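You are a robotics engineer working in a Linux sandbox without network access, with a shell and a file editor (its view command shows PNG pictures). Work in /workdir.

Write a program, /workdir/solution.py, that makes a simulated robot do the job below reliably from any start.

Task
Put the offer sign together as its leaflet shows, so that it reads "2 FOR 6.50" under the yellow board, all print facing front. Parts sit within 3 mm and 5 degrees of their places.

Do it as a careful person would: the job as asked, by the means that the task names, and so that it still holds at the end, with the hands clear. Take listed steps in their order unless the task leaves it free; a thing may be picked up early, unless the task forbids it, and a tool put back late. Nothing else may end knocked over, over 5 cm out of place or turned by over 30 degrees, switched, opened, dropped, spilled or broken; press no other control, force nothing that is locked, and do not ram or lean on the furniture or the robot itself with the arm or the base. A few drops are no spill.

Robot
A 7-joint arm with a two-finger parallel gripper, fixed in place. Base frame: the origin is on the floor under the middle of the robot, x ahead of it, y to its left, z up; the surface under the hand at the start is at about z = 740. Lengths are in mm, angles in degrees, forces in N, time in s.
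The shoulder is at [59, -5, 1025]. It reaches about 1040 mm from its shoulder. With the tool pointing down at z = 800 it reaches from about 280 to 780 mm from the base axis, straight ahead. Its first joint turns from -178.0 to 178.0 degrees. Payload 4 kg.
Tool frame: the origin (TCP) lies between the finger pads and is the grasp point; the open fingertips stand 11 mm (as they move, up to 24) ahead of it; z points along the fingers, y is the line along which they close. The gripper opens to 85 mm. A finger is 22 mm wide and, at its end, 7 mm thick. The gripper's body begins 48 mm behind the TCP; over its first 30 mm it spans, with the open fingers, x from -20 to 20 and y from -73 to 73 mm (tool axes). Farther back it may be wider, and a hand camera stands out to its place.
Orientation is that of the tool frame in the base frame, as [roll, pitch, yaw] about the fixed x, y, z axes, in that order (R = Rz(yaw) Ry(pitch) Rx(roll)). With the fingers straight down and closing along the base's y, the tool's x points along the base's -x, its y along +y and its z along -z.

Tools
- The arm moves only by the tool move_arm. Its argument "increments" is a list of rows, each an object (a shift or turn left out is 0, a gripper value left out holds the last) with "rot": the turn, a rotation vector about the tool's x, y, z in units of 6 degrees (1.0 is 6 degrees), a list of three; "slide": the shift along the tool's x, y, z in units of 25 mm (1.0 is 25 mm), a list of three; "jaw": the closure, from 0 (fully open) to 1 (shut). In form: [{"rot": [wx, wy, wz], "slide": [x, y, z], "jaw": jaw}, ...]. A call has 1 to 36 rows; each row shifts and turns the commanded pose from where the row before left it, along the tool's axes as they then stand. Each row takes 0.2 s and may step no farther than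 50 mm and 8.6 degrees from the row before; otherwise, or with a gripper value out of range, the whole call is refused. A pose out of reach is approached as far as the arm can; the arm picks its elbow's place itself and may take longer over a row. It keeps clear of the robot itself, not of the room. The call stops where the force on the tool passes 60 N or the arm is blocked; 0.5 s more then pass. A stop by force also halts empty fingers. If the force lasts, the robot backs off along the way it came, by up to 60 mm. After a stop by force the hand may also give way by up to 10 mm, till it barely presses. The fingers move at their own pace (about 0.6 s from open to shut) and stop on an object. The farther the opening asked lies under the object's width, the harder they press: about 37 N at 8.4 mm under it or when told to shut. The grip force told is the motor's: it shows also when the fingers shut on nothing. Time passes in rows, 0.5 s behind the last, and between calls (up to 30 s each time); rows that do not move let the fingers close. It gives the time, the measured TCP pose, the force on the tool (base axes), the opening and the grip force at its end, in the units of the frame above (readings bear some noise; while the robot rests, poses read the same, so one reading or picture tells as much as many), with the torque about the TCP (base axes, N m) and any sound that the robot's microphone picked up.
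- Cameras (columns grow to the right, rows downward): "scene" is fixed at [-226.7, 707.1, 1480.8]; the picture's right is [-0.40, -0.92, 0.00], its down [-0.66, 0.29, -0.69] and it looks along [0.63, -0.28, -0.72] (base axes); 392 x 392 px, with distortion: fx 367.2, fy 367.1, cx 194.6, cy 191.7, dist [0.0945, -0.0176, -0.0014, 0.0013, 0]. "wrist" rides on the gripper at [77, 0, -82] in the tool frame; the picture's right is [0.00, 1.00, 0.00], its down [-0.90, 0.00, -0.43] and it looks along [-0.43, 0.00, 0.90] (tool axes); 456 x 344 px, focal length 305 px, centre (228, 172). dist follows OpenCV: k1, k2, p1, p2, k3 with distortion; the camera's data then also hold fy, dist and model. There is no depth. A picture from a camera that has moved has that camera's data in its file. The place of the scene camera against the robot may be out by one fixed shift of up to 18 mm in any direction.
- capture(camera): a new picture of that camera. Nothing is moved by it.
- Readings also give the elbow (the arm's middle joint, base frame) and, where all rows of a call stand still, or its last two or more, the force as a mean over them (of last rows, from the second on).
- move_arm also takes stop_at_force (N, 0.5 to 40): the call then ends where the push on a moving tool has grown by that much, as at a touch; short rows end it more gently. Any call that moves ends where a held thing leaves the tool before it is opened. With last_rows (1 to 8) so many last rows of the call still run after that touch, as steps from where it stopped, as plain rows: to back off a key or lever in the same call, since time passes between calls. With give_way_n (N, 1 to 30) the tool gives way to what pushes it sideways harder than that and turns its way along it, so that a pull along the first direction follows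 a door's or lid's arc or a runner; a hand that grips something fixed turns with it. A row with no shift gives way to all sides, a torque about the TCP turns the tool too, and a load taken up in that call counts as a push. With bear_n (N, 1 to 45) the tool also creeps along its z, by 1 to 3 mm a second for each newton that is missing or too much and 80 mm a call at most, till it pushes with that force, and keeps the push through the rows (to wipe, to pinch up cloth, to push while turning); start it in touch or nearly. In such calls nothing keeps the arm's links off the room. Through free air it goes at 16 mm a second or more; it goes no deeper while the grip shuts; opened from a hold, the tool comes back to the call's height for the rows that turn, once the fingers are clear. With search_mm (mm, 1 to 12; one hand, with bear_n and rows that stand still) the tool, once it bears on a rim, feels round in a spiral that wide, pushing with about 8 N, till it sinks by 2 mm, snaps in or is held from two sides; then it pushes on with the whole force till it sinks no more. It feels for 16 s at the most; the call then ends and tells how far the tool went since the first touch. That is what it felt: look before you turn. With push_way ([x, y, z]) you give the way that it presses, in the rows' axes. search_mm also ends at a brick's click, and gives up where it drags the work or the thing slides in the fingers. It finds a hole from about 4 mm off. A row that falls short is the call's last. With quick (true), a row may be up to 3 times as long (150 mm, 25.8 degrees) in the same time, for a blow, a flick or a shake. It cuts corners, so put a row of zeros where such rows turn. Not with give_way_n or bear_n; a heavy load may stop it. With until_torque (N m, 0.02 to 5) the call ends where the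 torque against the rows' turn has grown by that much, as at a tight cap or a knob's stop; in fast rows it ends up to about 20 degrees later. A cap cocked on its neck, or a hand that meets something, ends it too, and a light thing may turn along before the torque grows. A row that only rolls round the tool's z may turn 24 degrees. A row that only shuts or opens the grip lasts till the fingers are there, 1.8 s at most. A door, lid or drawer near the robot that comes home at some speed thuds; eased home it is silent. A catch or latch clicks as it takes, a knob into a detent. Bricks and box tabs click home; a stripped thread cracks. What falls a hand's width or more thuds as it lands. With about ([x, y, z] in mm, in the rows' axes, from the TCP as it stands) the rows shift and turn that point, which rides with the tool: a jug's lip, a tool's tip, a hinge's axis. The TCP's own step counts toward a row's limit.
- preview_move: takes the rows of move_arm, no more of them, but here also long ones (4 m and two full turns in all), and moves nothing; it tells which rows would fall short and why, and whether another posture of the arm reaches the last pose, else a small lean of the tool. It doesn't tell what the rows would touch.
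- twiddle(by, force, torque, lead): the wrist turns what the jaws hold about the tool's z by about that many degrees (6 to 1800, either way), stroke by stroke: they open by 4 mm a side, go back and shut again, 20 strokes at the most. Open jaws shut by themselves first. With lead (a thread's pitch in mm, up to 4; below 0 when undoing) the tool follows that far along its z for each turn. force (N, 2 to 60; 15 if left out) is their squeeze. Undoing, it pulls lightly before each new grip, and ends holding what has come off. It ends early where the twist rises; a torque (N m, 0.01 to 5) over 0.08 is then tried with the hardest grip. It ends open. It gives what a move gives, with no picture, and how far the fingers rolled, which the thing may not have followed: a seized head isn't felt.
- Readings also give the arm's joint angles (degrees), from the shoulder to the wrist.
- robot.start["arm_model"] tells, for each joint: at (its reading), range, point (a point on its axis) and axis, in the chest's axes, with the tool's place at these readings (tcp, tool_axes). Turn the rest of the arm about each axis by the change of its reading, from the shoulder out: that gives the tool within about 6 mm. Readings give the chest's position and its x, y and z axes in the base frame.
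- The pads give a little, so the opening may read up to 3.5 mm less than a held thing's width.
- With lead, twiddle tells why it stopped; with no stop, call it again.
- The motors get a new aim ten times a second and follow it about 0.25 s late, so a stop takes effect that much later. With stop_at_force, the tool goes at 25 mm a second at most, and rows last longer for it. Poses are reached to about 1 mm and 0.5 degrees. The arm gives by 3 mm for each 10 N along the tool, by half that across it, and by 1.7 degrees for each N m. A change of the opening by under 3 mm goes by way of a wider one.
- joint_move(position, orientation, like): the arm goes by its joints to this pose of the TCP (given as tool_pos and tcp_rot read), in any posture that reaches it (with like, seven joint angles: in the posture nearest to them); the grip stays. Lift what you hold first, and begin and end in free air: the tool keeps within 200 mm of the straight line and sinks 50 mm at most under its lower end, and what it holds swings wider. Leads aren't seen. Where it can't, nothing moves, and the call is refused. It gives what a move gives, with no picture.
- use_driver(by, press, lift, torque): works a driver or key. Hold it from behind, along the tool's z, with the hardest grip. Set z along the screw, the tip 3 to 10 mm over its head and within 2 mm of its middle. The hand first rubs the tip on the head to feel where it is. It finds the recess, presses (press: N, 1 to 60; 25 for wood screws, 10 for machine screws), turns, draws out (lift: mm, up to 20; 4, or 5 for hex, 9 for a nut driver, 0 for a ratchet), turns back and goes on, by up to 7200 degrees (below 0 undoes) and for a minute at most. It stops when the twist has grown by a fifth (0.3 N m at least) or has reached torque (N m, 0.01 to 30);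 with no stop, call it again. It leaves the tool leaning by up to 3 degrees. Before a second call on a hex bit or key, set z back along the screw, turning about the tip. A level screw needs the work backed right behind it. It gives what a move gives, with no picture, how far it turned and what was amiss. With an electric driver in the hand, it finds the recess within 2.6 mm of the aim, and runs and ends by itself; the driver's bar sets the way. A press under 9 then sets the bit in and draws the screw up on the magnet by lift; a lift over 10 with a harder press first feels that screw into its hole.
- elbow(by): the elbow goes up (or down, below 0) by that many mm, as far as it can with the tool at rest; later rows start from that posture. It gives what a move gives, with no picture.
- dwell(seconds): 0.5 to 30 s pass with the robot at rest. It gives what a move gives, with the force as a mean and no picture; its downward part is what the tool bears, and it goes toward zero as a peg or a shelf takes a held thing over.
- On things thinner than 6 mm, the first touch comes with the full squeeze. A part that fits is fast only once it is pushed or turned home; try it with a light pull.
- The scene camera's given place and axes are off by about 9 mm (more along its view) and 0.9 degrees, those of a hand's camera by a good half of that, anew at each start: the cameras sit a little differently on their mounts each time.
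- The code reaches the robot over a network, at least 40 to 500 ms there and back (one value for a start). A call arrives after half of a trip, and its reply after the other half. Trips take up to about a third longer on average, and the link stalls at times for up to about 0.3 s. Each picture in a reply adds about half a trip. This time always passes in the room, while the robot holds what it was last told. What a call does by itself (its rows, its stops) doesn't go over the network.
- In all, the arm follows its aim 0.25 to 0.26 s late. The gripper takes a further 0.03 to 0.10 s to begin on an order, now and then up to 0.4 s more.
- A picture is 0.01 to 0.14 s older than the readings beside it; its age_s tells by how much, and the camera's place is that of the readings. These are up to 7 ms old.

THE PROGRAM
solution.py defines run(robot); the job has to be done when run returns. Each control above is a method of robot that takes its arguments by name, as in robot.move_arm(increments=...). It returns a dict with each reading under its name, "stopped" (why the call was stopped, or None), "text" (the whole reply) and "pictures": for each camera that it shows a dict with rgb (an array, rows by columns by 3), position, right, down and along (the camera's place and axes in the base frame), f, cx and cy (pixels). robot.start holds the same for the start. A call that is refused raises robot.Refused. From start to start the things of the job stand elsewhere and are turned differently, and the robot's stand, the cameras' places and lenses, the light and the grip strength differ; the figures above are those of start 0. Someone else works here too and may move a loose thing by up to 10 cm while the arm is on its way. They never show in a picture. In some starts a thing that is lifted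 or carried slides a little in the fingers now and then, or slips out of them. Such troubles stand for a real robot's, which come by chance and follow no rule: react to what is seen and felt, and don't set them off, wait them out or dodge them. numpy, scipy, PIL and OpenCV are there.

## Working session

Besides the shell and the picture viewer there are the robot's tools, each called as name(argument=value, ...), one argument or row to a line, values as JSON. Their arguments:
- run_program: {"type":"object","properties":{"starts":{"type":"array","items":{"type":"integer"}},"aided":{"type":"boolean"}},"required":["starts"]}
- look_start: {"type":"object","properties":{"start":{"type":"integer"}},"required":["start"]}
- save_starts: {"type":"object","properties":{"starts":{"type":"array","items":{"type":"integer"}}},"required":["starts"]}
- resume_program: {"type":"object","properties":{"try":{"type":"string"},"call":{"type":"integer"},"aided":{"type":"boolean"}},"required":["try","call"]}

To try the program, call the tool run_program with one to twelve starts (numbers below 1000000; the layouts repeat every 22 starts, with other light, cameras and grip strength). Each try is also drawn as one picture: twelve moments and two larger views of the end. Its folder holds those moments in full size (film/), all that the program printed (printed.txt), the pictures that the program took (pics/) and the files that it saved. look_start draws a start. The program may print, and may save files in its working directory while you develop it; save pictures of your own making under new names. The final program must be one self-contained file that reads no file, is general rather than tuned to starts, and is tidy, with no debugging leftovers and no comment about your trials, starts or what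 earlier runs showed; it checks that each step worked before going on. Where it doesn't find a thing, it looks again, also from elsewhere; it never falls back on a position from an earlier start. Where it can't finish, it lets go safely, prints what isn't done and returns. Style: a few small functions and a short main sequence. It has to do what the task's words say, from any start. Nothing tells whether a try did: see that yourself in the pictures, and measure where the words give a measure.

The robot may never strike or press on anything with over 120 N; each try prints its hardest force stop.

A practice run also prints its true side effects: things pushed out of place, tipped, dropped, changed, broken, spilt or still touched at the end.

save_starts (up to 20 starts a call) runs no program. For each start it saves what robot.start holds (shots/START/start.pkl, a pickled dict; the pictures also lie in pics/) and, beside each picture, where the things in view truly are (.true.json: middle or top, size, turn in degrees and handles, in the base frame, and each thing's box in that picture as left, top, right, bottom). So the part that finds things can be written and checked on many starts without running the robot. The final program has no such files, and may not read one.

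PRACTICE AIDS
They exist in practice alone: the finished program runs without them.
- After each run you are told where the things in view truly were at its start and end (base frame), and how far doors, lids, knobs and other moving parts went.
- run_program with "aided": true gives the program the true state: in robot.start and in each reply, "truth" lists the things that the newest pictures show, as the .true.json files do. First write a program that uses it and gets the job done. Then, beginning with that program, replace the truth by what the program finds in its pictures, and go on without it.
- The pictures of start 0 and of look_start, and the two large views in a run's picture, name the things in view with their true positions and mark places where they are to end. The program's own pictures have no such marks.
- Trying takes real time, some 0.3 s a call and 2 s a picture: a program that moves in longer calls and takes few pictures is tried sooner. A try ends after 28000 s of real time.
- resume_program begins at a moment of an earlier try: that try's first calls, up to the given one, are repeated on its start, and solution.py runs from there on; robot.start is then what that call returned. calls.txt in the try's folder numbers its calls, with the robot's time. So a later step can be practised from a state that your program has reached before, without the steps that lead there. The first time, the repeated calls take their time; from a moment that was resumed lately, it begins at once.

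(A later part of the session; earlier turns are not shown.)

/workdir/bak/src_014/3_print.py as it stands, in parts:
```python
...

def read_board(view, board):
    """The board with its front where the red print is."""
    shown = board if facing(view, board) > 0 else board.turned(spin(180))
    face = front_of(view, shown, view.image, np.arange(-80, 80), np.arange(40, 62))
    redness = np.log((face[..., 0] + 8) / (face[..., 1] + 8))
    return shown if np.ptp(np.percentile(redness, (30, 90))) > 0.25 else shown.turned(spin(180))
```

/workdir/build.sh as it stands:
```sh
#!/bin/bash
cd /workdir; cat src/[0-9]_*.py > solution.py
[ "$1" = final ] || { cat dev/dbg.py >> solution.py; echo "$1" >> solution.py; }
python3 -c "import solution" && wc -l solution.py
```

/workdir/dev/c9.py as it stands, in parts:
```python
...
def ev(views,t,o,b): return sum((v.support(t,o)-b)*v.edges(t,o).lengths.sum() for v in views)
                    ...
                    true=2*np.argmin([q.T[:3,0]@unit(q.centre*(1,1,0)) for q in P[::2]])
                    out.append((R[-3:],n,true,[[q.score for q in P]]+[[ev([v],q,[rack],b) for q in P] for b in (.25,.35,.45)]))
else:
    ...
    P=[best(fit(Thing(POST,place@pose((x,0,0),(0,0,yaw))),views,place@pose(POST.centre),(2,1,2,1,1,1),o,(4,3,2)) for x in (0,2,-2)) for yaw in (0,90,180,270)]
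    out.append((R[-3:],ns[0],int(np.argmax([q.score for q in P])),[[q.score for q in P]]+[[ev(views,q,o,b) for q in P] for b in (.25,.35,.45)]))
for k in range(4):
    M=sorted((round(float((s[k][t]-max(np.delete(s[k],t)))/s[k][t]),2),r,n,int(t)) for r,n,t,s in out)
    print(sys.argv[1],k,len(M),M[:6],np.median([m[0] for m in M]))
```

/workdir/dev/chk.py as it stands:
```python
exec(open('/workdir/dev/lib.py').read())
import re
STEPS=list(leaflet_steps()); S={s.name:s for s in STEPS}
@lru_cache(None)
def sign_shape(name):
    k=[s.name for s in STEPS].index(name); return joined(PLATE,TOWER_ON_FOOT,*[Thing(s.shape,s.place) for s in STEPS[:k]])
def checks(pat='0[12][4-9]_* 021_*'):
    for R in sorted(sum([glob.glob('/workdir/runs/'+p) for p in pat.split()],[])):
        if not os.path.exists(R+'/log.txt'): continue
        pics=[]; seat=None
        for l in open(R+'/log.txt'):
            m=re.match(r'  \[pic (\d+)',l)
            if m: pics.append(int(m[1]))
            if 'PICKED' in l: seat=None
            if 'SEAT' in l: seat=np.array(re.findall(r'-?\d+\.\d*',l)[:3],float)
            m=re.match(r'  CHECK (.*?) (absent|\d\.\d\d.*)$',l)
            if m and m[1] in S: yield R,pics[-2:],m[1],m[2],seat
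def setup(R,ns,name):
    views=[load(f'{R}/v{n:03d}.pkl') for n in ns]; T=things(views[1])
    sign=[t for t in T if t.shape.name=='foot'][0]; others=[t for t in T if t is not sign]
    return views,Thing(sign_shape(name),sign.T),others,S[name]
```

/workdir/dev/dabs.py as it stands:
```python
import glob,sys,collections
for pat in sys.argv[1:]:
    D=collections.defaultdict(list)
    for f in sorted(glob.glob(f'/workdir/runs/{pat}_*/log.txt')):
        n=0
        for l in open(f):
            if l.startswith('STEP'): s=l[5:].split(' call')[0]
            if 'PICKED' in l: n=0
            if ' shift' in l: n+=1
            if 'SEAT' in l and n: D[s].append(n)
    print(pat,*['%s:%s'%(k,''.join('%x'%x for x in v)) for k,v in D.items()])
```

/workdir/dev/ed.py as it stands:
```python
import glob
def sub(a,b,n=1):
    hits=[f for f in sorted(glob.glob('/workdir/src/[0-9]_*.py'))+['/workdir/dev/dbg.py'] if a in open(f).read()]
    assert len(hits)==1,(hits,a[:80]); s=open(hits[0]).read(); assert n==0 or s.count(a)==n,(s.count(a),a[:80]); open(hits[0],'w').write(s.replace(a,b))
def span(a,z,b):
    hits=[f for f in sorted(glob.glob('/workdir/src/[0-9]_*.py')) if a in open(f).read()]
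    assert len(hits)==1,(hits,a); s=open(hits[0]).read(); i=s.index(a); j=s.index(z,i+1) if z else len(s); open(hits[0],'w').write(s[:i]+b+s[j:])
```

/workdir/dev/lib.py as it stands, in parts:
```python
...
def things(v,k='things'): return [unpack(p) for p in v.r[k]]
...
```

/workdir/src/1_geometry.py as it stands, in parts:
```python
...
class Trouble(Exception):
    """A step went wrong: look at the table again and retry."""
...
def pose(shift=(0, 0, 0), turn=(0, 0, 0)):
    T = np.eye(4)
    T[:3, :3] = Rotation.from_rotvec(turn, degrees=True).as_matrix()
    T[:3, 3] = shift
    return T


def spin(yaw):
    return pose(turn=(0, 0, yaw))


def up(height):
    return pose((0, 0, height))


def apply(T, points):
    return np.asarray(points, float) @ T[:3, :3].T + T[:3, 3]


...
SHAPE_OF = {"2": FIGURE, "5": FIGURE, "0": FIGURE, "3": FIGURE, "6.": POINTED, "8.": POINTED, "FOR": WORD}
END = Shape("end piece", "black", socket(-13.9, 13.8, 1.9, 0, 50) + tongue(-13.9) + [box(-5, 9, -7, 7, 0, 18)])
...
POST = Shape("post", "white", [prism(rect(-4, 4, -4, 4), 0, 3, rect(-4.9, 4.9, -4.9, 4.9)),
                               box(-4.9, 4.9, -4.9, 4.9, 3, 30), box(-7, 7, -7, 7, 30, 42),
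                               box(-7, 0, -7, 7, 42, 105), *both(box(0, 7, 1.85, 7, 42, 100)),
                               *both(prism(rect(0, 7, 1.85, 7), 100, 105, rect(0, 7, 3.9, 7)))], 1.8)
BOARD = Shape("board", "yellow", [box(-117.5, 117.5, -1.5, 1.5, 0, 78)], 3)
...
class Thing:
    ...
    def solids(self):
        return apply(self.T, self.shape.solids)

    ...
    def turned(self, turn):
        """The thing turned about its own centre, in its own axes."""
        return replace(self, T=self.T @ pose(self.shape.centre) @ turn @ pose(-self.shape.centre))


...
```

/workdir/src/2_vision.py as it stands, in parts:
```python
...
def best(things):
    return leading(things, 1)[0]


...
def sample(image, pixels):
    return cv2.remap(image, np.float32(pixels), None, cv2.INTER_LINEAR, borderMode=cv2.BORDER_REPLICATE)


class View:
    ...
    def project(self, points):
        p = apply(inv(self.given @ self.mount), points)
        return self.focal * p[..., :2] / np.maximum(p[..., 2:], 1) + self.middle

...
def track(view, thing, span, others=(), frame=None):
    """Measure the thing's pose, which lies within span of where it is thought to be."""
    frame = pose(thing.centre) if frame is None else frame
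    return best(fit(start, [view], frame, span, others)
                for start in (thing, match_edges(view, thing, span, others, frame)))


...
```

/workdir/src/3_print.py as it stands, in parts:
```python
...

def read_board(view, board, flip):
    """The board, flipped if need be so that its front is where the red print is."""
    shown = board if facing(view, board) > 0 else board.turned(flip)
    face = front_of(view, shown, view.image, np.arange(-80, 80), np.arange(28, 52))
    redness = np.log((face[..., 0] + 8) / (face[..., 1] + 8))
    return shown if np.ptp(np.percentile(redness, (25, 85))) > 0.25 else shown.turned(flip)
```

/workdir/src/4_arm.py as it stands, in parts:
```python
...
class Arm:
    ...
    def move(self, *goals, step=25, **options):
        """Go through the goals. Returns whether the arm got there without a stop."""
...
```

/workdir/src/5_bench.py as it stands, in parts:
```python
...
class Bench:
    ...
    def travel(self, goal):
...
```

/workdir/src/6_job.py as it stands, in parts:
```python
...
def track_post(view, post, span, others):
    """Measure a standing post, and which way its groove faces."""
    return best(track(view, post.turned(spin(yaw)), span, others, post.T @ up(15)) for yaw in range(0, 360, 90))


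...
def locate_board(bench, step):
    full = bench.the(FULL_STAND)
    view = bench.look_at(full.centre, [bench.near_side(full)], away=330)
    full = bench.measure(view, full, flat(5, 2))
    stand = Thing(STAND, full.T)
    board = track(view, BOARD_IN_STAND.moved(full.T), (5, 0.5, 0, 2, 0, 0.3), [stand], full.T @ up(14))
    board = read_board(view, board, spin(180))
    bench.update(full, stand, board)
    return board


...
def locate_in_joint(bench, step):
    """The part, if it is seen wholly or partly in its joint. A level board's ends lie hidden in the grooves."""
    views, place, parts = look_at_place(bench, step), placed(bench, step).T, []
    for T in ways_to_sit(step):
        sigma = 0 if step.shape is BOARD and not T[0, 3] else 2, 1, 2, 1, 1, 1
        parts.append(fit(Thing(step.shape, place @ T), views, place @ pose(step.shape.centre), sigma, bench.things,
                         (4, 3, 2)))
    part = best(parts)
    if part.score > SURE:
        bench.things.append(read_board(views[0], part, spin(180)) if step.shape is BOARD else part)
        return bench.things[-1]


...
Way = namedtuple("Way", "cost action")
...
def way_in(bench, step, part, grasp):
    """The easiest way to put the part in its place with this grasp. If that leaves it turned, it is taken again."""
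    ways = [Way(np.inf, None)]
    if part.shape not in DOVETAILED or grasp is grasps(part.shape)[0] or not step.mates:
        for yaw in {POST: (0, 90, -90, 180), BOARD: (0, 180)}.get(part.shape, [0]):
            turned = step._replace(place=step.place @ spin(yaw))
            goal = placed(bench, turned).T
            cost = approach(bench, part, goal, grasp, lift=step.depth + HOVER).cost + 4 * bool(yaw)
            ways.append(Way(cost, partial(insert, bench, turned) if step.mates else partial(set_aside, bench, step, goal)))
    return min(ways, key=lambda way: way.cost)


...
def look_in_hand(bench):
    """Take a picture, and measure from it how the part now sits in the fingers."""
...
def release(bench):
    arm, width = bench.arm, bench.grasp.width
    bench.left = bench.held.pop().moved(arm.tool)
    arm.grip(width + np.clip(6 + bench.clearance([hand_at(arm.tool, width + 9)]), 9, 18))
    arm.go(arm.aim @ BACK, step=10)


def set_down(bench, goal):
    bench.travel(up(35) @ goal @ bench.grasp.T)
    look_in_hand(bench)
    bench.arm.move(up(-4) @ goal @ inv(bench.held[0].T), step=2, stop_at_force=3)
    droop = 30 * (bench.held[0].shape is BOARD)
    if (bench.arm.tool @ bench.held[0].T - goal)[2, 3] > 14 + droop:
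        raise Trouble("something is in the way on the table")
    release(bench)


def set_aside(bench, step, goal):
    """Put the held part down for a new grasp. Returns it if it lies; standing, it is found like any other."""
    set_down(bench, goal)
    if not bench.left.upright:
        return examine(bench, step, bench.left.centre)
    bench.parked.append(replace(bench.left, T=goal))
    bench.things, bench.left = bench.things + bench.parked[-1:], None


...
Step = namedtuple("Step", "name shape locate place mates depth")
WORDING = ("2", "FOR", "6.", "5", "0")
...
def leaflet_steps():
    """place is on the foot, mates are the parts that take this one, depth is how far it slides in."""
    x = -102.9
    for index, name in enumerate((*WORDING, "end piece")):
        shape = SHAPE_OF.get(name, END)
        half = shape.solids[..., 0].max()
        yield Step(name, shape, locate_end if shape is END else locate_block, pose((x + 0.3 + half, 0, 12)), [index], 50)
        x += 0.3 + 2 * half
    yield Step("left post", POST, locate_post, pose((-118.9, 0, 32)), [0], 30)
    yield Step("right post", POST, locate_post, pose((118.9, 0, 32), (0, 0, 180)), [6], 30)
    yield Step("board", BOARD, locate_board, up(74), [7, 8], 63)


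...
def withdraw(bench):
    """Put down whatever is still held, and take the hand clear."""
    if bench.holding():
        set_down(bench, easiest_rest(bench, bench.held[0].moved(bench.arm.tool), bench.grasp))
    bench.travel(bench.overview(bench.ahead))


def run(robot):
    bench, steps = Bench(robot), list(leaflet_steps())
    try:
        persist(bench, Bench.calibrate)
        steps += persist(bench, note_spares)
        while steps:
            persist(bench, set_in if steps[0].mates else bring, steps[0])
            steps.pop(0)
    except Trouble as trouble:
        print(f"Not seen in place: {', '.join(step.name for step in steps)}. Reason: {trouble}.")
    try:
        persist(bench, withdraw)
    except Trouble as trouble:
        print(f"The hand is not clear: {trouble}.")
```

View /workdir/pics/a.png

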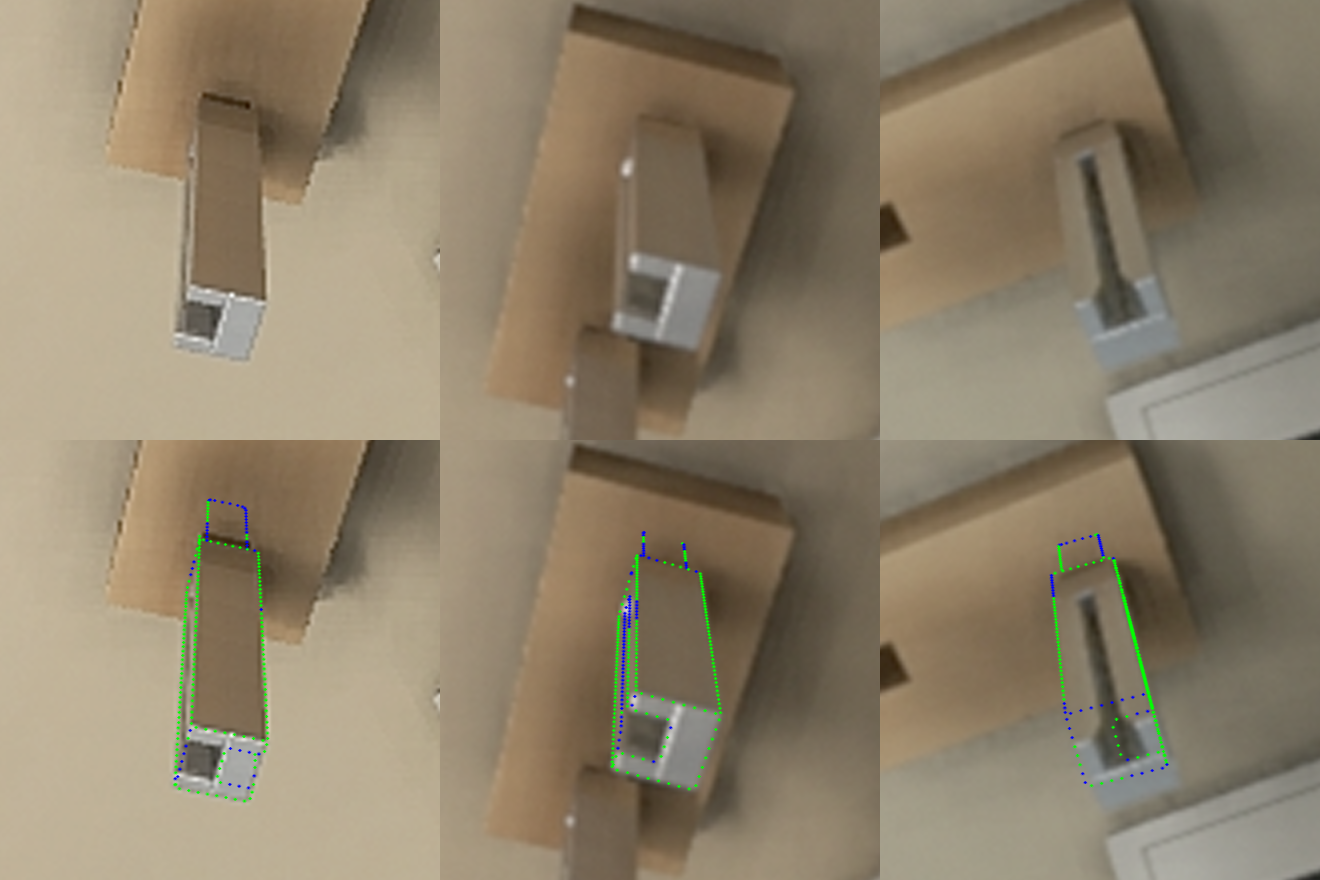

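```bash
cd /workdir && cat > /tmp/e.py <<'E'
s=open('dev/c9.py').read()
s=s.replace("out=[]","""out=[]
def notch(views,P):
    b=best(P); k=P.index(b)
    def dark(t): return 1/sum(sample(v.image,v.project(apply(t.T,[[(4,y,105) for y in (-2,0,2)]]))).sum() for v in views)
    return [dark(b.turned(spin(90*(j-k)))) for j in range(4)]""")
s=s.replace("[ev([v],q,[rack],b) for q in P] for b in (.25,.35,.45)]","notch([v],P)]*3").replace("[ev(views,q,o,b) for q in P] for b in (.25,.35,.45)]","notch(w,P) for w in (views[:1],views[1:],views)]").replace("for k in range(4):\n    M","for k in range(1,4):\n    M")
open('dev/c10.py','w').write(s)
E
python3 /tmp/e.py; (python3 dev/c10.py 0 | head -1 & python3 dev/c10.py 1; wait)
```

```text
0 1 140 [(0.1, '254', 100, 2), (0.32, '233', 66, 0), (0.33, '233', 71, 0), (0.34, '278', 62, 0), (0.39, '233', 66, 0), (0.4, '244', 66, 2)] 0.585
1 1 63 [(0.23, '273', 84, 0), (0.26, '248', 77, 0), (0.26, '249', 68, 0), (0.3, '255', 147, 1), (0.31, '276', 63, 0), (0.32, '245', 89, 0)] 0.43
1 2 63 [(0.33, '259', 175, 0), (0.35, '245', 94, 0), (0.35, '258', 121, 0), (0.36, '276', 68, 0), (0.36, '280', 85, 0), (0.39, '249', 76, 0)] 0.52
1 3 63 [(0.37, '273', 84, 0), (0.39, '249', 68, 0), (0.39, '276', 68, 0), (0.4, '255', 147, 1), (0.41, '249', 76, 0), (0.41, '258', 121, 0)] 0.47
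```

```bash
cd /workdir && cat > /tmp/e.py <<'E'
exec(open('dev/ed.py').read())
sub('''def read_board(view, board, flip):''','''def read_post(view, post):
    """The standing post, turned so that its groove is where its top shows a dark notch."""
    notch = [[(4, y, 105) for y in (-2, 0, 2)]]
    return min((post.turned(spin(yaw)) for yaw in range(0, 360, 90)),
               key=lambda turned: sample(view.image, view.project(apply(turned.T, notch))).sum())


def read_board(view, board, flip=spin(180)):''')
sub('''    return best(track(view, post.turned(spin(yaw)), span, others, post.T @ up(15)) for yaw in range(0, 360, 90))
''','''    seen = best(track(view, post.turned(spin(yaw)), span, others, post.T @ up(15)) for yaw in range(0, 360, 90))
    return read_post(view, seen)
''')
sub("read_board(view, board, spin(180))","read_board(view, board)")
sub('''        bench.things.append(read_board(views[0], part, spin(180)) if step.shape is BOARD else part)
''','''        read = {BOARD: read_board, POST: read_post}.get(step.shape)
        bench.things.append(read(views[0], part) if read else part)
''')
E
python3 /tmp/e.py && ./build.sh && awk 'length>120{print FILENAME": "FNR}' src/*.py; python3 -m pyflakes --version
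```

```text
1526 solution.py
src/6_job.py: 260
src/6_job.py: 364
python3.13: No module named pyflakes
```

```bash
cd /workdir && cat > /tmp/e.py <<'E'
exec(open('dev/ed.py').read())
sub('''            ways.append(Way(cost, partial(insert, bench, turned) if step.mates else partial(set_aside, bench, step, goal)))
''','''            action = partial(insert, bench, turned) if step.mates else partial(set_aside, bench, step, goal)
            ways.append(Way(cost, action))
''')
span('''    x = -102.9
''','''    yield Step("left post"''','''    x = -102.6
    for index, name in enumerate((*WORDING, "end piece")):
        shape = SHAPE_OF.get(name, END)
        half = shape.solids[..., 0].max()
        yield Step(name, shape, locate_end if shape is END else locate_block, pose((x + half, 0, 12)), [index], 50)
        x += 2 * half + 0.3
''')
span('def set_down','''    if not bench.left.upright''','''def set_down(bench, goal, leeway):
    """Lower the held part till it touches, and let go if that is within leeway of the goal."""
    bench.travel(up(35) @ goal @ bench.grasp.T)
    look_in_hand(bench)
    bench.arm.move(up(-4) @ goal @ inv(bench.held[0].T), step=2, stop_at_force=3)
    if (bench.arm.tool @ bench.held[0].T - goal)[2, 3] > leeway:
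        raise Trouble("something is in the way on the table")
    release(bench)


def set_aside(bench, step, goal):
    """Put the held part down for a new grasp. Returns it if it lies; standing, it is found like any other."""
    set_down(bench, goal, leeway=40 if step.shape is BOARD else 14)
''')
sub("bench.arm.tool), bench.grasp))\n","bench.arm.tool), bench.grasp), leeway=40)\n")
sub('''        print(f"Not seen in place: {', '.join(step.name for step in steps)}. Reason: {trouble}.")''',
'''        undone = [step.name for step in steps if step.mates] or [f"spare {steps[0].name}"]
        print(f"Not in place: {undone}. Reason: {trouble}.")''')
E
python3 /tmp/e.py && ./build.sh && cp -r src bak/src_028
```

```text
1528 solution.py
```

run_program(
  starts=[286,287,288,289,290,291,292,293,294,295,300,305],
)

```text
start 286: the program ran to its end; ended at 923 s after 325 calls; force stops 0; side effects: none; picture: runs/028_start286/film.png
truly, at the start (base frame, mm): sign foot middle [332.0, 477.0, 771.0], turned -47.0 degrees; figure two block middle [219.0, 327.0, 765.0], turned -30.0 degrees; word block middle [214.0, 633.0, 765.0], turned 27.0 degrees; figure six block middle [576.0, 226.0, 765.0], turned -29.0 degrees; figure five block middle [445.0, 593.0, 765.0], turned 152.0 degrees; figure zero block middle [317.0, 328.0, 765.0], turned -178.0 degrees; end piece middle [99.0, 563.0, 765.0], turned -49.0 degrees; grooved post middle [556.0, 491.0, 798.0], turned -136.0 degrees; grooved post middle [592.0, 454.0, 798.0], turned -136.0 degrees; offer board middle [432.0, 512.0, 785.0], turned -44.0 degrees; figure three block middle [483.0, 281.0, 765.0], turned -40.0 degrees; figure eight block middle [158.0, 430.0, 765.0], turned -50.0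 degrees; card holder middle [432.0, 511.0, 751.0], turned -44.0 degrees; post holder middle [574.0, 473.0, 755.0], turned -46.0 degrees
truly, at the end (base frame, mm): sign foot middle [332.0, 477.0, 771.0], turned -47.0 degrees; figure two block middle [272.0, 542.0, 777.0], turned -47.0 degrees; word block middle [304.0, 508.0, 777.0], turned -47.0 degrees; figure six block middle [339.0, 470.0, 777.0], turned -47.0 degrees; figure five block middle [365.0, 441.0, 777.0], turned -47.0 degrees; figure zero block middle [389.0, 415.0, 777.0], turned -47.0 degrees; end piece middle [410.0, 393.0, 777.0], turned -47.0 degrees; grooved post middle [252.0, 564.0, 824.0], turned -47.0 degrees; grooved post middle [413.0, 389.0, 824.0], turned 132.0 degrees; offer board middle [333.0, 477.0, 853.0], turned -47.0 degrees; card holder middle [432.0, 512.0, 751.0], turned -44.0 degrees; sign leaflet middle [530.0, 745.0, 873.0], turned -48.0 degrees; figure eight block middle [158.0, 430.0, 765.0], turned -50.0 degrees
truly, parts that move: brown mailer left inner wall turns from 90 (shut) to 0 (open) degrees: 0 at the start, 0 to 0 on the way, 0 at the end; brown mailer left wall top turns from 90 (shut) to 0 (open) degrees: 0 at the start, 0 to 0 on the way, 0 at the end; brown mailer left back ear turns from 90 (shut) to 0 (open) degrees: 0 at the start, 0 to 0 on the way, 0 at the end; brown mailer left outer wall turns from 90 (shut) to 0 (open) degrees: -0 at the start, -0 to -0 on the way, -0 at the end

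start 287: the program ran to its end; ended at 1064 s after 354 calls; force stops 0; side effects: none; picture: runs/028_start287/film.png
truly, at the start (base frame, mm): sign foot middle [279.0, 498.0, 771.0], turned -30.0 degrees; figure two block middle [456.0, 389.0, 765.0], turned 61.0 degrees; word block middle [248.0, 285.0, 765.0], turned 150.0 degrees; figure six block middle [604.0, 385.0, 765.0], turned 32.0 degrees; figure five block middle [219.0, 404.0, 765.0], turned -42.0 degrees; figure zero block middle [45.0, 484.0, 765.0], turned 92.0 degrees; end piece middle [37.0, 679.0, 765.0], turned -172.0 degrees; grooved post middle [497.0, 466.0, 798.0], turned -137.0 degrees; grooved post middle [532.0, 428.0, 798.0], turned -137.0 degrees; offer board middle [374.0, 630.0, 785.0], turned -41.0 degrees; figure three block middle [447.0, 316.0, 765.0], turned -40.0 degrees; figure eight block middle [122.0, 465.0, 765.0], turned -50.0 degrees; post holder middle [514.0, 447.0, 755.0], turned -47.0 degrees; card holder middle [374.0, 629.0, 751.0], turned -41.0 degrees; pen carton middle [523.0, 134.0, 749.0], turned 44.0 degrees; index tab carton middle [636.0, 240.0, 749.0], turned 49.0 degrees
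truly, at the end (base frame, mm): sign foot middle [279.0, 498.0, 771.0], turned -30.0 degrees; figure two block middle [203.0, 542.0, 777.0], turned -30.0 degrees; word block middle [243.0, 519.0, 777.0], turned -30.0 degrees; figure six block middle [287.0, 493.0, 777.0], turned -30.0 degrees; figure five block middle [321.0, 473.0, 777.0], turned -30.0 degrees; figure zero block middle [351.0, 456.0, 777.0], turned -31.0 degrees; end piece middle [378.0, 440.0, 777.0], turned -30.0 degrees; grooved post middle [382.0, 437.0, 824.0], turned 150.0 degrees; grooved post middle [176.0, 557.0, 824.0], turned -30.0 degrees; offer board middle [279.0, 497.0, 853.0], turned -30.0 degrees; card holder middle [375.0, 630.0, 751.0], turned -41.0 degrees; figure eight block middle [122.0, 465.0, 765.0], turned -50.0 degrees; sign leaflet middle [581.0, 696.0, 873.0], turned -40.0 degrees
truly, parts that move: brown mailer left outer wall turns from 90 (shut) to 0 (open) degrees: -0 at the start, -0 to -0 on the way, -0 at the end; brown mailer left wall top turns from 90 (shut) to 0 (open) degrees: 0 at the start, 0 to 0 on the way, 0 at the end; brown mailer left inner wall turns from 90 (shut) to 0 (open) degrees: 0 at the start, 0 to 0 on the way, 0 at the end; brown mailer left back ear turns from 90 (shut) to 0 (open) degrees: 0 at the start, 0 to 0 on the way, 0 at the end; brown mailer left front ear turns from 90 (shut) to 0 (open) degrees: -0 at the start, -0 to -0 on the way, -0 at the end; brown mailer left lid wing turns from 90 (shut) to 0 (open) degrees: 0 at the start, 0 to 0 on the way, 0 at the end

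start 288: the program ran to its end; ended at 840 s after 320 calls; force stops 0; side effects: none; picture: runs/028_start288/film.png
truly, at the start (base frame, mm): sign foot middle [249.0, 487.0, 771.0], turned 119.0 degrees; figure two block middle [386.0, 269.0, 765.0], turned 19.0 degrees; word block middle [134.0, 645.0, 765.0], turned 171.0 degrees; figure six block middle [578.0, 360.0, 765.0], turned 79.0 degrees; figure five block middle [78.0, 585.0, 765.0], turned 94.0 degrees; figure zero block middle [-15.0, 565.0, 765.0], turned 130.0 degrees; end piece middle [153.0, 720.0, 765.0], turned -10.0 degrees; grooved post middle [478.0, 454.0, 798.0], turned -150.0 degrees; grooved post middle [504.0, 409.0, 798.0], turned -150.0 degrees; offer board middle [348.0, 610.0, 785.0], turned -39.0 degrees; figure three block middle [447.0, 316.0, 765.0], turned -40.0 degrees; post holder middle [491.0, 431.0, 755.0], turned -60.0 degrees; index tab carton middle [636.0, 240.0, 749.0], turned 49.0 degrees; pen carton middle [523.0, 134.0, 749.0], turned 44.0 degrees; brown mailer left inner wall middle [618.0, 82.0, 741.0], turned to 0.0 degrees (shut 90.0, open 0.0); sign leaflet middle [511.0, 680.0, 873.0], turned -46.0 degrees
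truly, at the end (base frame, mm): sign foot middle [249.0, 487.0, 771.0], turned 119.0 degrees; figure two block middle [292.0, 410.0, 777.0], turned 119.0 degrees; word block middle [270.0, 450.0, 777.0], turned 119.0 degrees; figure six block middle [245.0, 495.0, 777.0], turned 119.0 degrees; figure five block middle [226.0, 529.0, 777.0], turned 119.0 degrees; figure zero block middle [210.0, 559.0, 777.0], turned 119.0 degrees; end piece middle [195.0, 586.0, 777.0], turned 119.0 degrees; grooved post middle [307.0, 383.0, 824.0], turned 119.0 degrees; grooved post middle [193.0, 590.0, 824.0], turned -61.0 degrees; offer board middle [250.0, 487.0, 853.0], turned 119.0 degrees; card holder middle [348.0, 610.0, 751.0], turned -39.0 degrees; sign leaflet middle [511.0, 680.0, 873.0], turned -46.0 degrees; figure eight block middle [122.0, 465.0, 765.0], turned -50.0 degrees
truly, parts that move: brown mailer left inner wall turns from 90 (shut) to 0 (open) degrees: 0 at the start, 0 to 0 on the way, 0 at the end; brown mailer left wall top turns from 90 (shut) to 0 (open) degrees: 0 at the start, 0 to 0 on the way, 0 at the end; brown mailer left outer wall turns from 90 (shut) to 0 (open) degrees: -0 at the start, -0 to -0 on the way, -0 at the end; brown mailer left back ear turns from 90 (shut) to 0 (open) degrees: 0 at the start, 0 to 0 on the way, 0 at the end; brown mailer left lid wing turns from 90 (shut) to 0 (open) degrees: 0 at the start, 0 to 0 on the way, 0 at the end

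start 289: the program ran to its end; ended at 954 s after 402 calls; force stops 0; side effects: none; picture: runs/028_start289/film.png
truly, at the start (base frame, mm): sign foot middle [425.0, 430.0, 771.0], turned -47.0 degrees; figure two block middle [192.0, 613.0, 765.0], turned -27.0 degrees; word block middle [275.0, 682.0, 765.0], turned -108.0 degrees; figure six block middle [463.0, 262.0, 765.0], turned -119.0 degrees; figure five block middle [276.0, 552.0, 765.0], turned -135.0 degrees; figure zero block middle [202.0, 534.0, 765.0], turned 67.0 degrees; end piece middle [393.0, 654.0, 765.0], turned -136.0 degrees; grooved post middle [649.0, 400.0, 798.0], turned -133.0 degrees; grooved post middle [687.0, 364.0, 798.0], turned -133.0 degrees; offer board middle [491.0, 530.0, 785.0], turned -66.0 degrees; figure three block middle [589.0, 316.0, 765.0], turned -40.0 degrees; figure eight block middle [264.0, 465.0, 765.0], turned -50.0 degrees; post holder middle [668.0, 382.0, 755.0], turned -43.0 degrees; card holder middle [490.0, 530.0, 751.0], turned -66.0 degrees; pen carton middle [665.0, 134.0, 749.0], turned 44.0 degrees; index tab carton middle [778.0, 240.0, 749.0], turned 49.0 degrees
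truly, at the end (base frame, mm): sign foot middle [425.0, 430.0, 771.0], turned -47.0 degrees; figure two block middle [364.0, 495.0, 777.0], turned -47.0 degrees; word block middle [396.0, 461.0, 777.0], turned -47.0 degrees; figure six block middle [432.0, 423.0, 777.0], turned -47.0 degrees; figure five block middle [459.0, 394.0, 777.0], turned -47.0 degrees; figure zero block middle [482.0, 369.0, 777.0], turned -46.0 degrees; end piece middle [504.0, 346.0, 777.0], turned -47.0 degrees; grooved post middle [344.0, 517.0, 824.0], turned -47.0 degrees; grooved post middle [507.0, 343.0, 824.0], turned 133.0 degrees; offer board middle [425.0, 430.0, 853.0], turned -47.0 degrees; card holder middle [491.0, 530.0, 751.0], turned -66.0 degrees; figure eight block middle [264.0, 465.0, 765.0], turned -50.0 degrees; figure three block middle [589.0, 316.0, 765.0], turned -40.0 degrees
truly, parts that move: brown mailer left front ear turns from 90 (shut) to 0 (open) degrees: -0 at the start, -0 to -0 on the way, -0 at the end; brown mailer left wall top turns from 90 (shut) to 0 (open) degrees: 0 at the start, 0 to 0 on the way, 0 at the end; brown mailer left inner wall turns from 90 (shut) to 0 (open) degrees: 0 at the start, 0 to 0 on the way, 0 at the end; brown mailer left outer wall turns from 90 (shut) to 0 (open) degrees: -0 at the start, -0 to -0 on the way, -0 at the end; brown mailer front wall turns from 90 (shut) to 0 (open) degrees: 0 at the start, 0 to 0 on the way, 0 at the end

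start 290: the program ran to its end; ended at 830 s after 319 calls; force stops 0; side effects: none; picture: runs/028_start290/film.png
truly, at the start (base frame, mm): sign foot middle [310.0, 491.0, 771.0], turned -59.0 degrees; figure two block middle [252.0, 347.0, 765.0], turned -96.0 degrees; word block middle [209.0, 424.0, 765.0], turned -125.0 degrees; figure six block middle [624.0, 497.0, 765.0], turned -46.0 degrees; figure five block middle [132.0, 615.0, 765.0], turned 126.0 degrees; figure zero block middle [197.0, 806.0, 765.0], turned 159.0 degrees; end piece middle [178.0, 704.0, 765.0], turned 109.0 degrees; grooved post middle [532.0, 402.0, 798.0], turned -104.0 degrees; grooved post middle [583.0, 389.0, 798.0], turned -104.0 degrees; offer board middle [404.0, 600.0, 785.0], turned -54.0 degrees; figure eight block middle [157.0, 500.0, 765.0], turned -50.0 degrees; figure three block middle [482.0, 352.0, 765.0], turned -40.0 degrees; card holder middle [403.0, 599.0, 751.0], turned -54.0 degrees; post holder middle [558.0, 395.0, 755.0], turned -14.0 degrees
truly, at the end (base frame, mm): sign foot middle [310.0, 491.0, 771.0], turned -59.0 degrees; figure two block middle [264.0, 566.0, 777.0], turned -58.0 degrees; word block middle [288.0, 526.0, 777.0], turned -59.0 degrees; figure six block middle [314.0, 483.0, 777.0], turned -59.0 degrees; figure five block middle [335.0, 449.0, 777.0], turned -59.0 degrees; figure zero block middle [353.0, 419.0, 777.0], turned -59.0 degrees; end piece middle [369.0, 393.0, 777.0], turned -59.0 degrees; grooved post middle [247.0, 592.0, 824.0], turned -59.0 degrees; grooved post middle [371.0, 389.0, 824.0], turned 121.0 degrees; offer board middle [309.0, 492.0, 853.0], turned -59.0 degrees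; card holder middle [403.0, 599.0, 751.0], turned -54.0 degrees; figure eight block middle [157.0, 500.0, 765.0], turned -50.0 degrees
truly, parts that move: brown mailer left inner wall turns from 90 (shut) to 0 (open) degrees: 0 at the start, 0 to 0 on the way, 0 at the end; brown mailer left wall top turns from 90 (shut) to 0 (open) degrees: 0 at the start, 0 to 0 on the way, 0 at the end; brown mailer left outer wall turns from 90 (shut) to 0 (open) degrees: -0 at the start, -0 to -0 on the way, -0 at the end; brown mailer left back ear turns from 90 (shut) to 0 (open) degrees: 0 at the start, 0 to 0 on the way, 0 at the end

start 291: the program ran to its end; ended at 898 s after 331 calls; force stops 0; side effects: none; picture: runs/028_start291/film.png
truly, at the start (base frame, mm): sign foot middle [234.0, 532.0, 771.0], turned -29.0 degrees; figure two block middle [402.0, 420.0, 765.0], turned -77.0 degrees; word block middle [518.0, 294.0, 765.0], turned -131.0 degrees; figure six block middle [479.0, 204.0, 765.0], turned 119.0 degrees; figure five block middle [246.0, 355.0, 765.0], turned 58.0 degrees; figure zero block middle [239.0, 727.0, 765.0], turned -150.0 degrees; end piece middle [180.0, 433.0, 765.0], turned -81.0 degrees; grooved post middle [496.0, 458.0, 798.0], turned -117.0 degrees; grooved post middle [543.0, 435.0, 798.0], turned -117.0 degrees; offer board middle [375.0, 572.0, 785.0], turned -41.0 degrees; figure eight block middle [122.0, 465.0, 765.0], turned -50.0 degrees; card holder middle [375.0, 572.0, 751.0], turned -41.0 degrees; figure three block middle [447.0, 316.0, 765.0], turned -40.0 degrees
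truly, at the end (base frame, mm): sign foot middle [234.0, 532.0, 771.0], turned -29.0 degrees; figure two block middle [157.0, 575.0, 777.0], turned -29.0 degrees; word block middle [197.0, 553.0, 777.0], turned -29.0 degrees; figure six block middle [242.0, 528.0, 777.0], turned -29.0 degrees; figure five block middle [277.0, 509.0, 777.0], turned -28.0 degrees; figure zero block middle [307.0, 493.0, 777.0], turned -28.0 degrees; end piece middle [334.0, 478.0, 777.0], turned -28.0 degrees; grooved post middle [338.0, 476.0, 824.0], turned 151.0 degrees; grooved post middle [130.0, 589.0, 824.0], turned -29.0 degrees; offer board middle [235.0, 532.0, 853.0], turned -29.0 degrees; figure eight block middle [122.0, 465.0, 765.0], turned -50.0 degrees; card holder middle [376.0, 573.0, 751.0], turned -41.0 degrees; sign leaflet middle [482.0, 764.0, 873.0], turned -33.0 degrees
truly, parts that move: brown mailer left inner wall turns from 90 (shut) to 0 (open) degrees: 0 at the start, 0 to 0 on the way, 0 at the end; brown mailer left wall top turns from 90 (shut) to 0 (open) degrees: 0 at the start, 0 to 0 on the way, 0 at the end; brown mailer left back ear turns from 90 (shut) to 0 (open) degrees: 0 at the start, 0 to 0 on the way, 0 at the end

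start 292: the program ran to its end; ended at 890 s after 347 calls; force stops 0; side effects: none; picture: runs/028_start292/film.png
truly, at the start (base frame, mm): sign foot middle [309.0, 444.0, 771.0], turned 139.0 degrees; figure two block middle [374.0, 194.0, 765.0], turned 136.0 degrees; word block middle [299.0, 262.0, 765.0], turned 174.0 degrees; figure six block middle [501.0, 399.0, 765.0], turned 117.0 degrees; figure five block middle [169.0, 568.0, 765.0], turned -79.0 degrees; figure zero block middle [239.0, 788.0, 765.0], turned 67.0 degrees; end piece middle [216.0, 696.0, 765.0], turned 70.0 degrees; grooved post middle [583.0, 375.0, 798.0], turned -167.0 degrees; grooved post middle [595.0, 325.0, 798.0], turned -167.0 degrees; offer board middle [436.0, 579.0, 785.0], turned -30.0 degrees; figure eight block middle [158.0, 430.0, 765.0], turned -50.0 degrees; card holder middle [435.0, 578.0, 751.0], turned -30.0 degrees; figure three block middle [483.0, 281.0, 765.0], turned -40.0 degrees
truly, at the end (base frame, mm): sign foot middle [309.0, 444.0, 771.0], turned 139.0 degrees; figure two block middle [376.0, 387.0, 777.0], turned 139.0 degrees; word block middle [341.0, 417.0, 777.0], turned 139.0 degrees; figure six block middle [302.0, 450.0, 777.0], turned 139.0 degrees; figure five block middle [272.0, 476.0, 777.0], turned 139.0 degrees; figure zero block middle [246.0, 498.0, 777.0], turned 139.0 degrees; end piece middle [222.0, 519.0, 777.0], turned 140.0 degrees; grooved post middle [219.0, 522.0, 824.0], turned -40.0 degrees; grooved post middle [400.0, 367.0, 824.0], turned 140.0 degrees; offer board middle [310.0, 443.0, 853.0], turned 139.0 degrees; card holder middle [436.0, 579.0, 751.0], turned -30.0 degrees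; sign leaflet middle [531.0, 736.0, 873.0], turned -41.0 degrees; figure eight block middle [158.0, 430.0, 765.0], turned -50.0 degrees
truly, parts that move: brown mailer left inner wall turns from 90 (shut) to 0 (open) degrees: 0 at the start, 0 to 0 on the way, 0 at the end; brown mailer left wall top turns from 90 (shut) to 0 (open) degrees: 0 at the start, 0 to 0 on the way, 0 at the end; brown mailer left back ear turns from 90 (shut) to 0 (open) degrees: 0 at the start, 0 to 0 on the way, 0 at the end; brown mailer left outer wall turns from 90 (shut) to 0 (open) degrees: -0 at the start, -0 to -0 on the way, -0 at the end; brown mailer left lid wing turns from 90 (shut) to 0 (open) degrees: 0 at the start, 0 to 0 on the way, 0 at the end

start 293: the program ran to its end; ended at 828 s after 318 calls; force stops 0; side effects: none; picture: runs/028_start293/film.png
truly, at the start (base frame, mm): sign foot middle [337.0, 470.0, 771.0], turned -45.0 degrees; figure two block middle [343.0, 342.0, 765.0], turned 41.0 degrees; word block middle [79.0, 645.0, 765.0], turned 110.0 degrees; figure six block middle [634.0, 288.0, 765.0], turned 111.0 degrees; figure five block middle [222.0, 476.0, 765.0], turned 136.0 degrees; figure zero block middle [310.0, 701.0, 765.0], turned 85.0 degrees; end piece middle [117.0, 534.0, 765.0], turned -130.0 degrees; grooved post middle [554.0, 503.0, 798.0], turned -143.0 degrees; grooved post middle [585.0, 462.0, 798.0], turned -143.0 degrees; offer board middle [374.0, 553.0, 785.0], turned -44.0 degrees; figure eight block middle [158.0, 430.0, 765.0], turned -50.0 degrees
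truly, at the end (base frame, mm): sign foot middle [337.0, 470.0, 771.0], turned -45.0 degrees; figure two block middle [274.0, 532.0, 777.0], turned -45.0 degrees; word block middle [307.0, 500.0, 777.0], turned -45.0 degrees; figure six block middle [343.0, 464.0, 777.0], turned -44.0 degrees; figure five block middle [371.0, 436.0, 777.0], turned -45.0 degrees; figure zero block middle [396.0, 412.0, 777.0], turned -44.0 degrees; end piece middle [418.0, 391.0, 777.0], turned -45.0 degrees; grooved post middle [421.0, 387.0, 824.0], turned 135.0 degrees; grooved post middle [252.0, 553.0, 824.0], turned -45.0 degrees; offer board middle [337.0, 471.0, 853.0], turned -44.0 degrees; card holder middle [374.0, 553.0, 751.0], turned -44.0 degrees; figure eight block middle [158.0, 430.0, 765.0], turned -50.0 degrees; post holder middle [569.0, 483.0, 755.0], turned -54.0 degrees; sign leaflet middle [658.0, 635.0, 873.0], turned -49.0 degrees
truly, parts that move: brown mailer left inner wall turns from 90 (shut) to 0 (open) degrees: 0 at the start, 0 to 0 on the way, 0 at the end; brown mailer left lid wing turns from 90 (shut) to 0 (open) degrees: 0 at the start, 0 to 0 on the way, 0 at the end; brown mailer left wall top turns from 90 (shut) to 0 (open) degrees: 0 at the start, 0 to 0 on the way, 0 at the end; brown mailer left back ear turns from 90 (shut) to 0 (open) degrees: 0 at the start, 0 to 0 on the way, 0 at the end; brown mailer left outer wall turns from 90 (shut) to 0 (open) degrees: -0 at the start, -0 to -0 on the way, -0 at the end

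start 294: the program ran to its end; ended at 851 s after 307 calls; force stops 0; side effects: none; picture: runs/028_start294/film.png
truly, at the start (base frame, mm): sign foot middle [329.0, 315.0, 771.0], turned 140.0 degrees; figure two block middle [523.0, 87.0, 765.0], turned -165.0 degrees; word block middle [195.0, 530.0, 765.0], turned -166.0 degrees; figure six block middle [205.0, 262.0, 765.0], turned 161.0 degrees; figure five block middle [368.0, 609.0, 765.0], turned -134.0 degrees; figure zero block middle [125.0, 476.0, 765.0], turned 34.0 degrees; end piece middle [397.0, 372.0, 765.0], turned -82.0 degrees; grooved post middle [563.0, 270.0, 798.0], turned -166.0 degrees; grooved post middle [575.0, 219.0, 798.0], turned -166.0 degrees; offer board middle [407.0, 478.0, 785.0], turned -45.0 degrees; figure three block middle [482.0, 210.0, 765.0], turned -40.0 degrees; post holder middle [569.0, 244.0, 755.0], turned -76.0 degrees; card holder middle [407.0, 477.0, 751.0], turned -45.0 degrees; index tab carton middle [672.0, 134.0, 749.0], turned 49.0 degrees; pen carton middle [559.0, 28.0, 749.0], turned 44.0 degrees; figure eight block middle [158.0, 359.0, 765.0], turned -50.0 degrees
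truly, at the end (base frame, mm): sign foot middle [329.0, 315.0, 771.0], turned 140.0 degrees; figure two block middle [396.0, 258.0, 777.0], turned 140.0 degrees; word block middle [360.0, 288.0, 777.0], turned 140.0 degrees; figure six block middle [321.0, 321.0, 777.0], turned 140.0 degrees; figure five block middle [292.0, 346.0, 777.0], turned 140.0 degrees; figure zero block middle [265.0, 368.0, 777.0], turned 140.0 degrees; end piece middle [242.0, 388.0, 777.0], turned 140.0 degrees; grooved post middle [420.0, 238.0, 824.0], turned 140.0 degrees; grooved post middle [238.0, 391.0, 824.0], turned -40.0 degrees; offer board middle [329.0, 314.0, 853.0], turned 140.0 degrees; sign leaflet middle [586.0, 633.0, 873.0], turned -49.0 degrees; card holder middle [408.0, 478.0, 751.0], turned -45.0 degrees
truly, parts that move: brown mailer left inner wall turns from 90 (shut) to 0 (open) degrees: 0 at the start, 0 to 0 on the way, 0 at the end; brown mailer left wall top turns from 90 (shut) to 0 (open) degrees: 0 at the start, 0 to 0 on the way, 0 at the end; brown mailer left outer wall turns from 90 (shut) to 0 (open) degrees: -0 at the start, -0 to -0 on the way, -0 at the end; brown mailer left back ear turns from 90 (shut) to 0 (open) degrees: 0 at the start, 0 to 0 on the way, 0 at the end; brown mailer left front ear turns from 90 (shut) to 0 (open) degrees: -0 at the start, -0 to -0 on the way, -0 at the end

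start 295: the program ran to its end; ended at 837 s after 302 calls; force stops 0; side effects: none; picture: runs/028_start295/film.png
truly, at the start (base frame, mm): sign foot middle [394.0, 402.0, 771.0], turned -44.0 degrees; figure two block middle [363.0, 270.0, 765.0], turned 57.0 degrees; word block middle [489.0, 123.0, 765.0], turned 94.0 degrees; figure six block middle [667.0, 292.0, 765.0], turned -143.0 degrees; figure five block middle [108.0, 606.0, 765.0], turned 114.0 degrees; figure zero block middle [475.0, 540.0, 765.0], turned -42.0 degrees; end piece middle [259.0, 414.0, 765.0], turned -112.0 degrees; grooved post middle [607.0, 419.0, 798.0], turned -130.0 degrees; grooved post middle [647.0, 385.0, 798.0], turned -130.0 degrees; offer board middle [416.0, 511.0, 785.0], turned -41.0 degrees; figure three block middle [518.0, 246.0, 765.0], turned -40.0 degrees; figure eight block middle [193.0, 394.0, 765.0], turned -50.0 degrees; card holder middle [415.0, 510.0, 751.0], turned -41.0 degrees; post holder middle [627.0, 402.0, 755.0], turned -40.0 degrees; pen carton middle [594.0, 64.0, 749.0], turned 44.0 degrees
truly, at the end (base frame, mm): sign foot middle [394.0, 402.0, 771.0], turned -44.0 degrees; figure two block middle [330.0, 462.0, 777.0], turned -44.0 degrees; word block middle [364.0, 430.0, 777.0], turned -44.0 degrees; figure six block middle [401.0, 394.0, 777.0], turned -43.0 degrees; figure five block middle [430.0, 367.0, 777.0], turned -44.0 degrees; figure zero block middle [455.0, 344.0, 777.0], turned -44.0 degrees; end piece middle [477.0, 322.0, 777.0], turned -44.0 degrees; grooved post middle [308.0, 484.0, 824.0], turned -44.0 degrees; grooved post middle [480.0, 319.0, 824.0], turned 136.0 degrees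; offer board middle [393.0, 402.0, 853.0], turned -44.0 degrees; card holder middle [417.0, 512.0, 751.0], turned -42.0 degrees; sign leaflet middle [662.0, 622.0, 873.0], turned -45.0 degrees; post holder middle [627.0, 401.0, 755.0], turned -41.0 degrees; figure three block middle [518.0, 246.0, 765.0], turned -40.0 degrees
truly, parts that move: brown mailer left inner wall turns from 90 (shut) to 0 (open) degrees: 0 at the start, 0 to 0 on the way, 0 at the end; brown mailer left wall top turns from 90 (shut) to 0 (open) degrees: 0 at the start, 0 to 0 on the way, 0 at the end; brown mailer left outer wall turns from 90 (shut) to 0 (open) degrees: -0 at the start, -0 to -0 on the way, -0 at the end; brown mailer left front ear turns from 90 (shut) to 0 (open) degrees: -0 at the start, -0 to -0 on the way, -0 at the end; brown mailer left back ear turns from 90 (shut) to 0 (open) degrees: 0 at the start, 0 to 0 on the way, 0 at the end; brown mailer left lid wing turns from 90 (shut) to 0 (open) degrees: 0 at the start, 0 to 0 on the way, 0 at the end

start 300: the program ran to its end; ended at 980 s after 330 calls; force stops 0; side effects: none; picture: runs/028_start300/film.png
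truly, at the start (base frame, mm): sign foot middle [243.0, 586.0, 771.0], turned 126.0 degrees; figure two block middle [451.0, 306.0, 765.0], turned -116.0 degrees; word block middle [236.0, 421.0, 765.0], turned 22.0 degrees; figure six block middle [341.0, 325.0, 765.0], turned -34.0 degrees; figure five block middle [18.0, 660.0, 765.0], turned 113.0 degrees; figure zero block middle [83.0, 697.0, 765.0], turned 148.0 degrees; end piece middle [209.0, 821.0, 765.0], turned 32.0 degrees; grooved post middle [473.0, 499.0, 798.0], turned -111.0 degrees; grooved post middle [521.0, 480.0, 798.0], turned -111.0 degrees; offer board middle [381.0, 683.0, 785.0], turned -56.0 degrees; figure three block middle [447.0, 387.0, 765.0], turned -40.0 degrees; post holder middle [497.0, 490.0, 755.0], turned -21.0 degrees; figure eight block middle [122.0, 536.0, 765.0], turned -50.0 degrees; pen carton middle [523.0, 205.0, 749.0], turned 44.0 degrees; index tab carton middle [636.0, 311.0, 749.0], turned 49.0 degrees
truly, at the end (base frame, mm): sign foot middle [243.0, 586.0, 771.0], turned 126.0 degrees; figure two block middle [295.0, 515.0, 777.0], turned 126.0 degrees; word block middle [268.0, 552.0, 777.0], turned 126.0 degrees; figure six block middle [238.0, 594.0, 777.0], turned 126.0 degrees; figure five block middle [215.0, 625.0, 777.0], turned 126.0 degrees; figure zero block middle [195.0, 653.0, 777.0], turned 125.0 degrees; end piece middle [176.0, 678.0, 777.0], turned 126.0 degrees; grooved post middle [314.0, 490.0, 824.0], turned 126.0 degrees; grooved post middle [174.0, 682.0, 824.0], turned -54.0 degrees; offer board middle [244.0, 586.0, 853.0], turned 126.0 degrees; figure eight block middle [122.0, 536.0, 765.0], turned -50.0 degrees; card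 holder middle [380.0, 683.0, 751.0], turned -56.0 degrees
truly, parts that move: brown mailer left inner wall turns from 90 (shut) to 0 (open) degrees: 0 at the start, 0 to 0 on the way, 0 at the end; brown mailer left wall top turns from 90 (shut) to 0 (open) degrees: 0 at the start, 0 to 0 on the way, 0 at the end; brown mailer left outer wall turns from 90 (shut) to 0 (open) degrees: -0 at the start, -0 to -0 on the way, -0 at the end; brown mailer left back ear turns from 90 (shut) to 0 (open) degrees: 0 at the start, 0 to 0 on the way, 0 at the end

start 305: the program ran to its end; ended at 924 s after 368 calls; force stops 0; side effects: none; picture: runs/028_start305/film.png
truly, at the start (base frame, mm): sign foot middle [353.0, 455.0, 771.0], turned -46.0 degrees; figure two block middle [261.0, 294.0, 765.0], turned -52.0 degrees; word block middle [396.0, 191.0, 765.0], turned -40.0 degrees; figure six block middle [316.0, 340.0, 765.0], turned -171.0 degrees; figure five block middle [163.0, 514.0, 765.0], turned 82.0 degrees; figure zero block middle [101.0, 564.0, 765.0], turned -54.0 degrees; end piece middle [235.0, 712.0, 765.0], turned -129.0 degrees; grooved post middle [556.0, 365.0, 798.0], turned -100.0 degrees; grooved post middle [607.0, 356.0, 798.0], turned -100.0 degrees; offer board middle [421.0, 526.0, 785.0], turned -42.0 degrees; figure eight block middle [158.0, 430.0, 765.0], turned -50.0 degrees; card holder middle [420.0, 525.0, 751.0], turned -42.0 degrees; figure three block middle [483.0, 281.0, 765.0], turned -40.0 degrees
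truly, at the end (base frame, mm): sign foot middle [353.0, 455.0, 771.0], turned -46.0 degrees; figure two block middle [292.0, 519.0, 777.0], turned -46.0 degrees; word block middle [324.0, 485.0, 777.0], turned -46.0 degrees; figure six block middle [360.0, 448.0, 777.0], turned -46.0 degrees; figure five block middle [387.0, 420.0, 777.0], turned -46.0 degrees; figure zero block middle [411.0, 395.0, 777.0], turned -46.0 degrees; end piece middle [433.0, 372.0, 777.0], turned -46.0 degrees; grooved post middle [271.0, 541.0, 824.0], turned -46.0 degrees; grooved post middle [436.0, 369.0, 824.0], turned 134.0 degrees; offer board middle [353.0, 455.0, 853.0], turned -46.0 degrees; sign leaflet middle [562.0, 630.0, 873.0], turned -41.0 degrees; card holder middle [421.0, 526.0, 751.0], turned -43.0 degrees
truly, parts that move: brown mailer left front ear turns from 90 (shut) to 0 (open) degrees: -0 at the start, -0 to -0 on the way, -0 at the end; brown mailer left outer wall turns from 90 (shut) to 0 (open) degrees: -0 at the start, -0 to -0 on the way, -0 at the end; brown mailer left inner wall turns from 90 (shut) to 0 (open) degrees: 0 at the start, 0 to 0 on the way, 0 at the end; brown mailer front wall turns from 90 (shut) to 0 (open) degrees: 0 at the start, 0 to 0 on the way, 0 at the end; brown mailer left back ear turns from 90 (shut) to 0 (open) degrees: 0 at the start, 0 to 0 on the way, 0 at the end; brown mailer left wall top turns from 90 (shut) to 0 (open) degrees: 0 at the start, 0 to 0 on the way, 0 at the end
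```

```bash
cd /workdir; grep -E 'TROUBLE|CRAMPED|EXTRA|joint_move' runs/028_*/log.txt | cut -c1-170; python3 dev/dabs.py 028; grep -h END runs/028_*/log.txt | tr '\n' ';'; grep -h CHECK runs/028_*/log.txt | sed 's/end piece/end/; s/t post/t/' | awk '{print $3}' | sort | head -5 | tr '\n' ' '; ls runs/028_start292 | grep -v pkl
```

```text
028 2:111121111112 FOR:111113111111 6.:321111111132 5:111612111114 0:211111112122 end piece:141111111111 left post:111211111221 right post:111911111111 board:111111111111
END cpu 91 pics 76 calls 325 rss 408;END cpu 97 pics 81 calls 354 rss 409;END cpu 100 pics 76 calls 320 rss 404;END cpu 97 pics 90 calls 402 rss 409;END cpu 91 pics 76 calls 319 rss 406;END cpu 96 pics 78 calls 331 rss 400;END cpu 109 pics 80 calls 347 rss 388;END cpu 99 pics 75 calls 318 rss 388;END cpu 85 pics 74 calls 307 rss 407;END cpu 82 pics 72 calls 302 rss 392;END cpu 91 pics 78 calls 330 rss 409;END cpu 103 pics 84 calls 368 rss 406;0.59 0.59 0.60 0.60 0.61 calls.txt
film
film.png
log.txt
pics
printed.txt
solution.py
```

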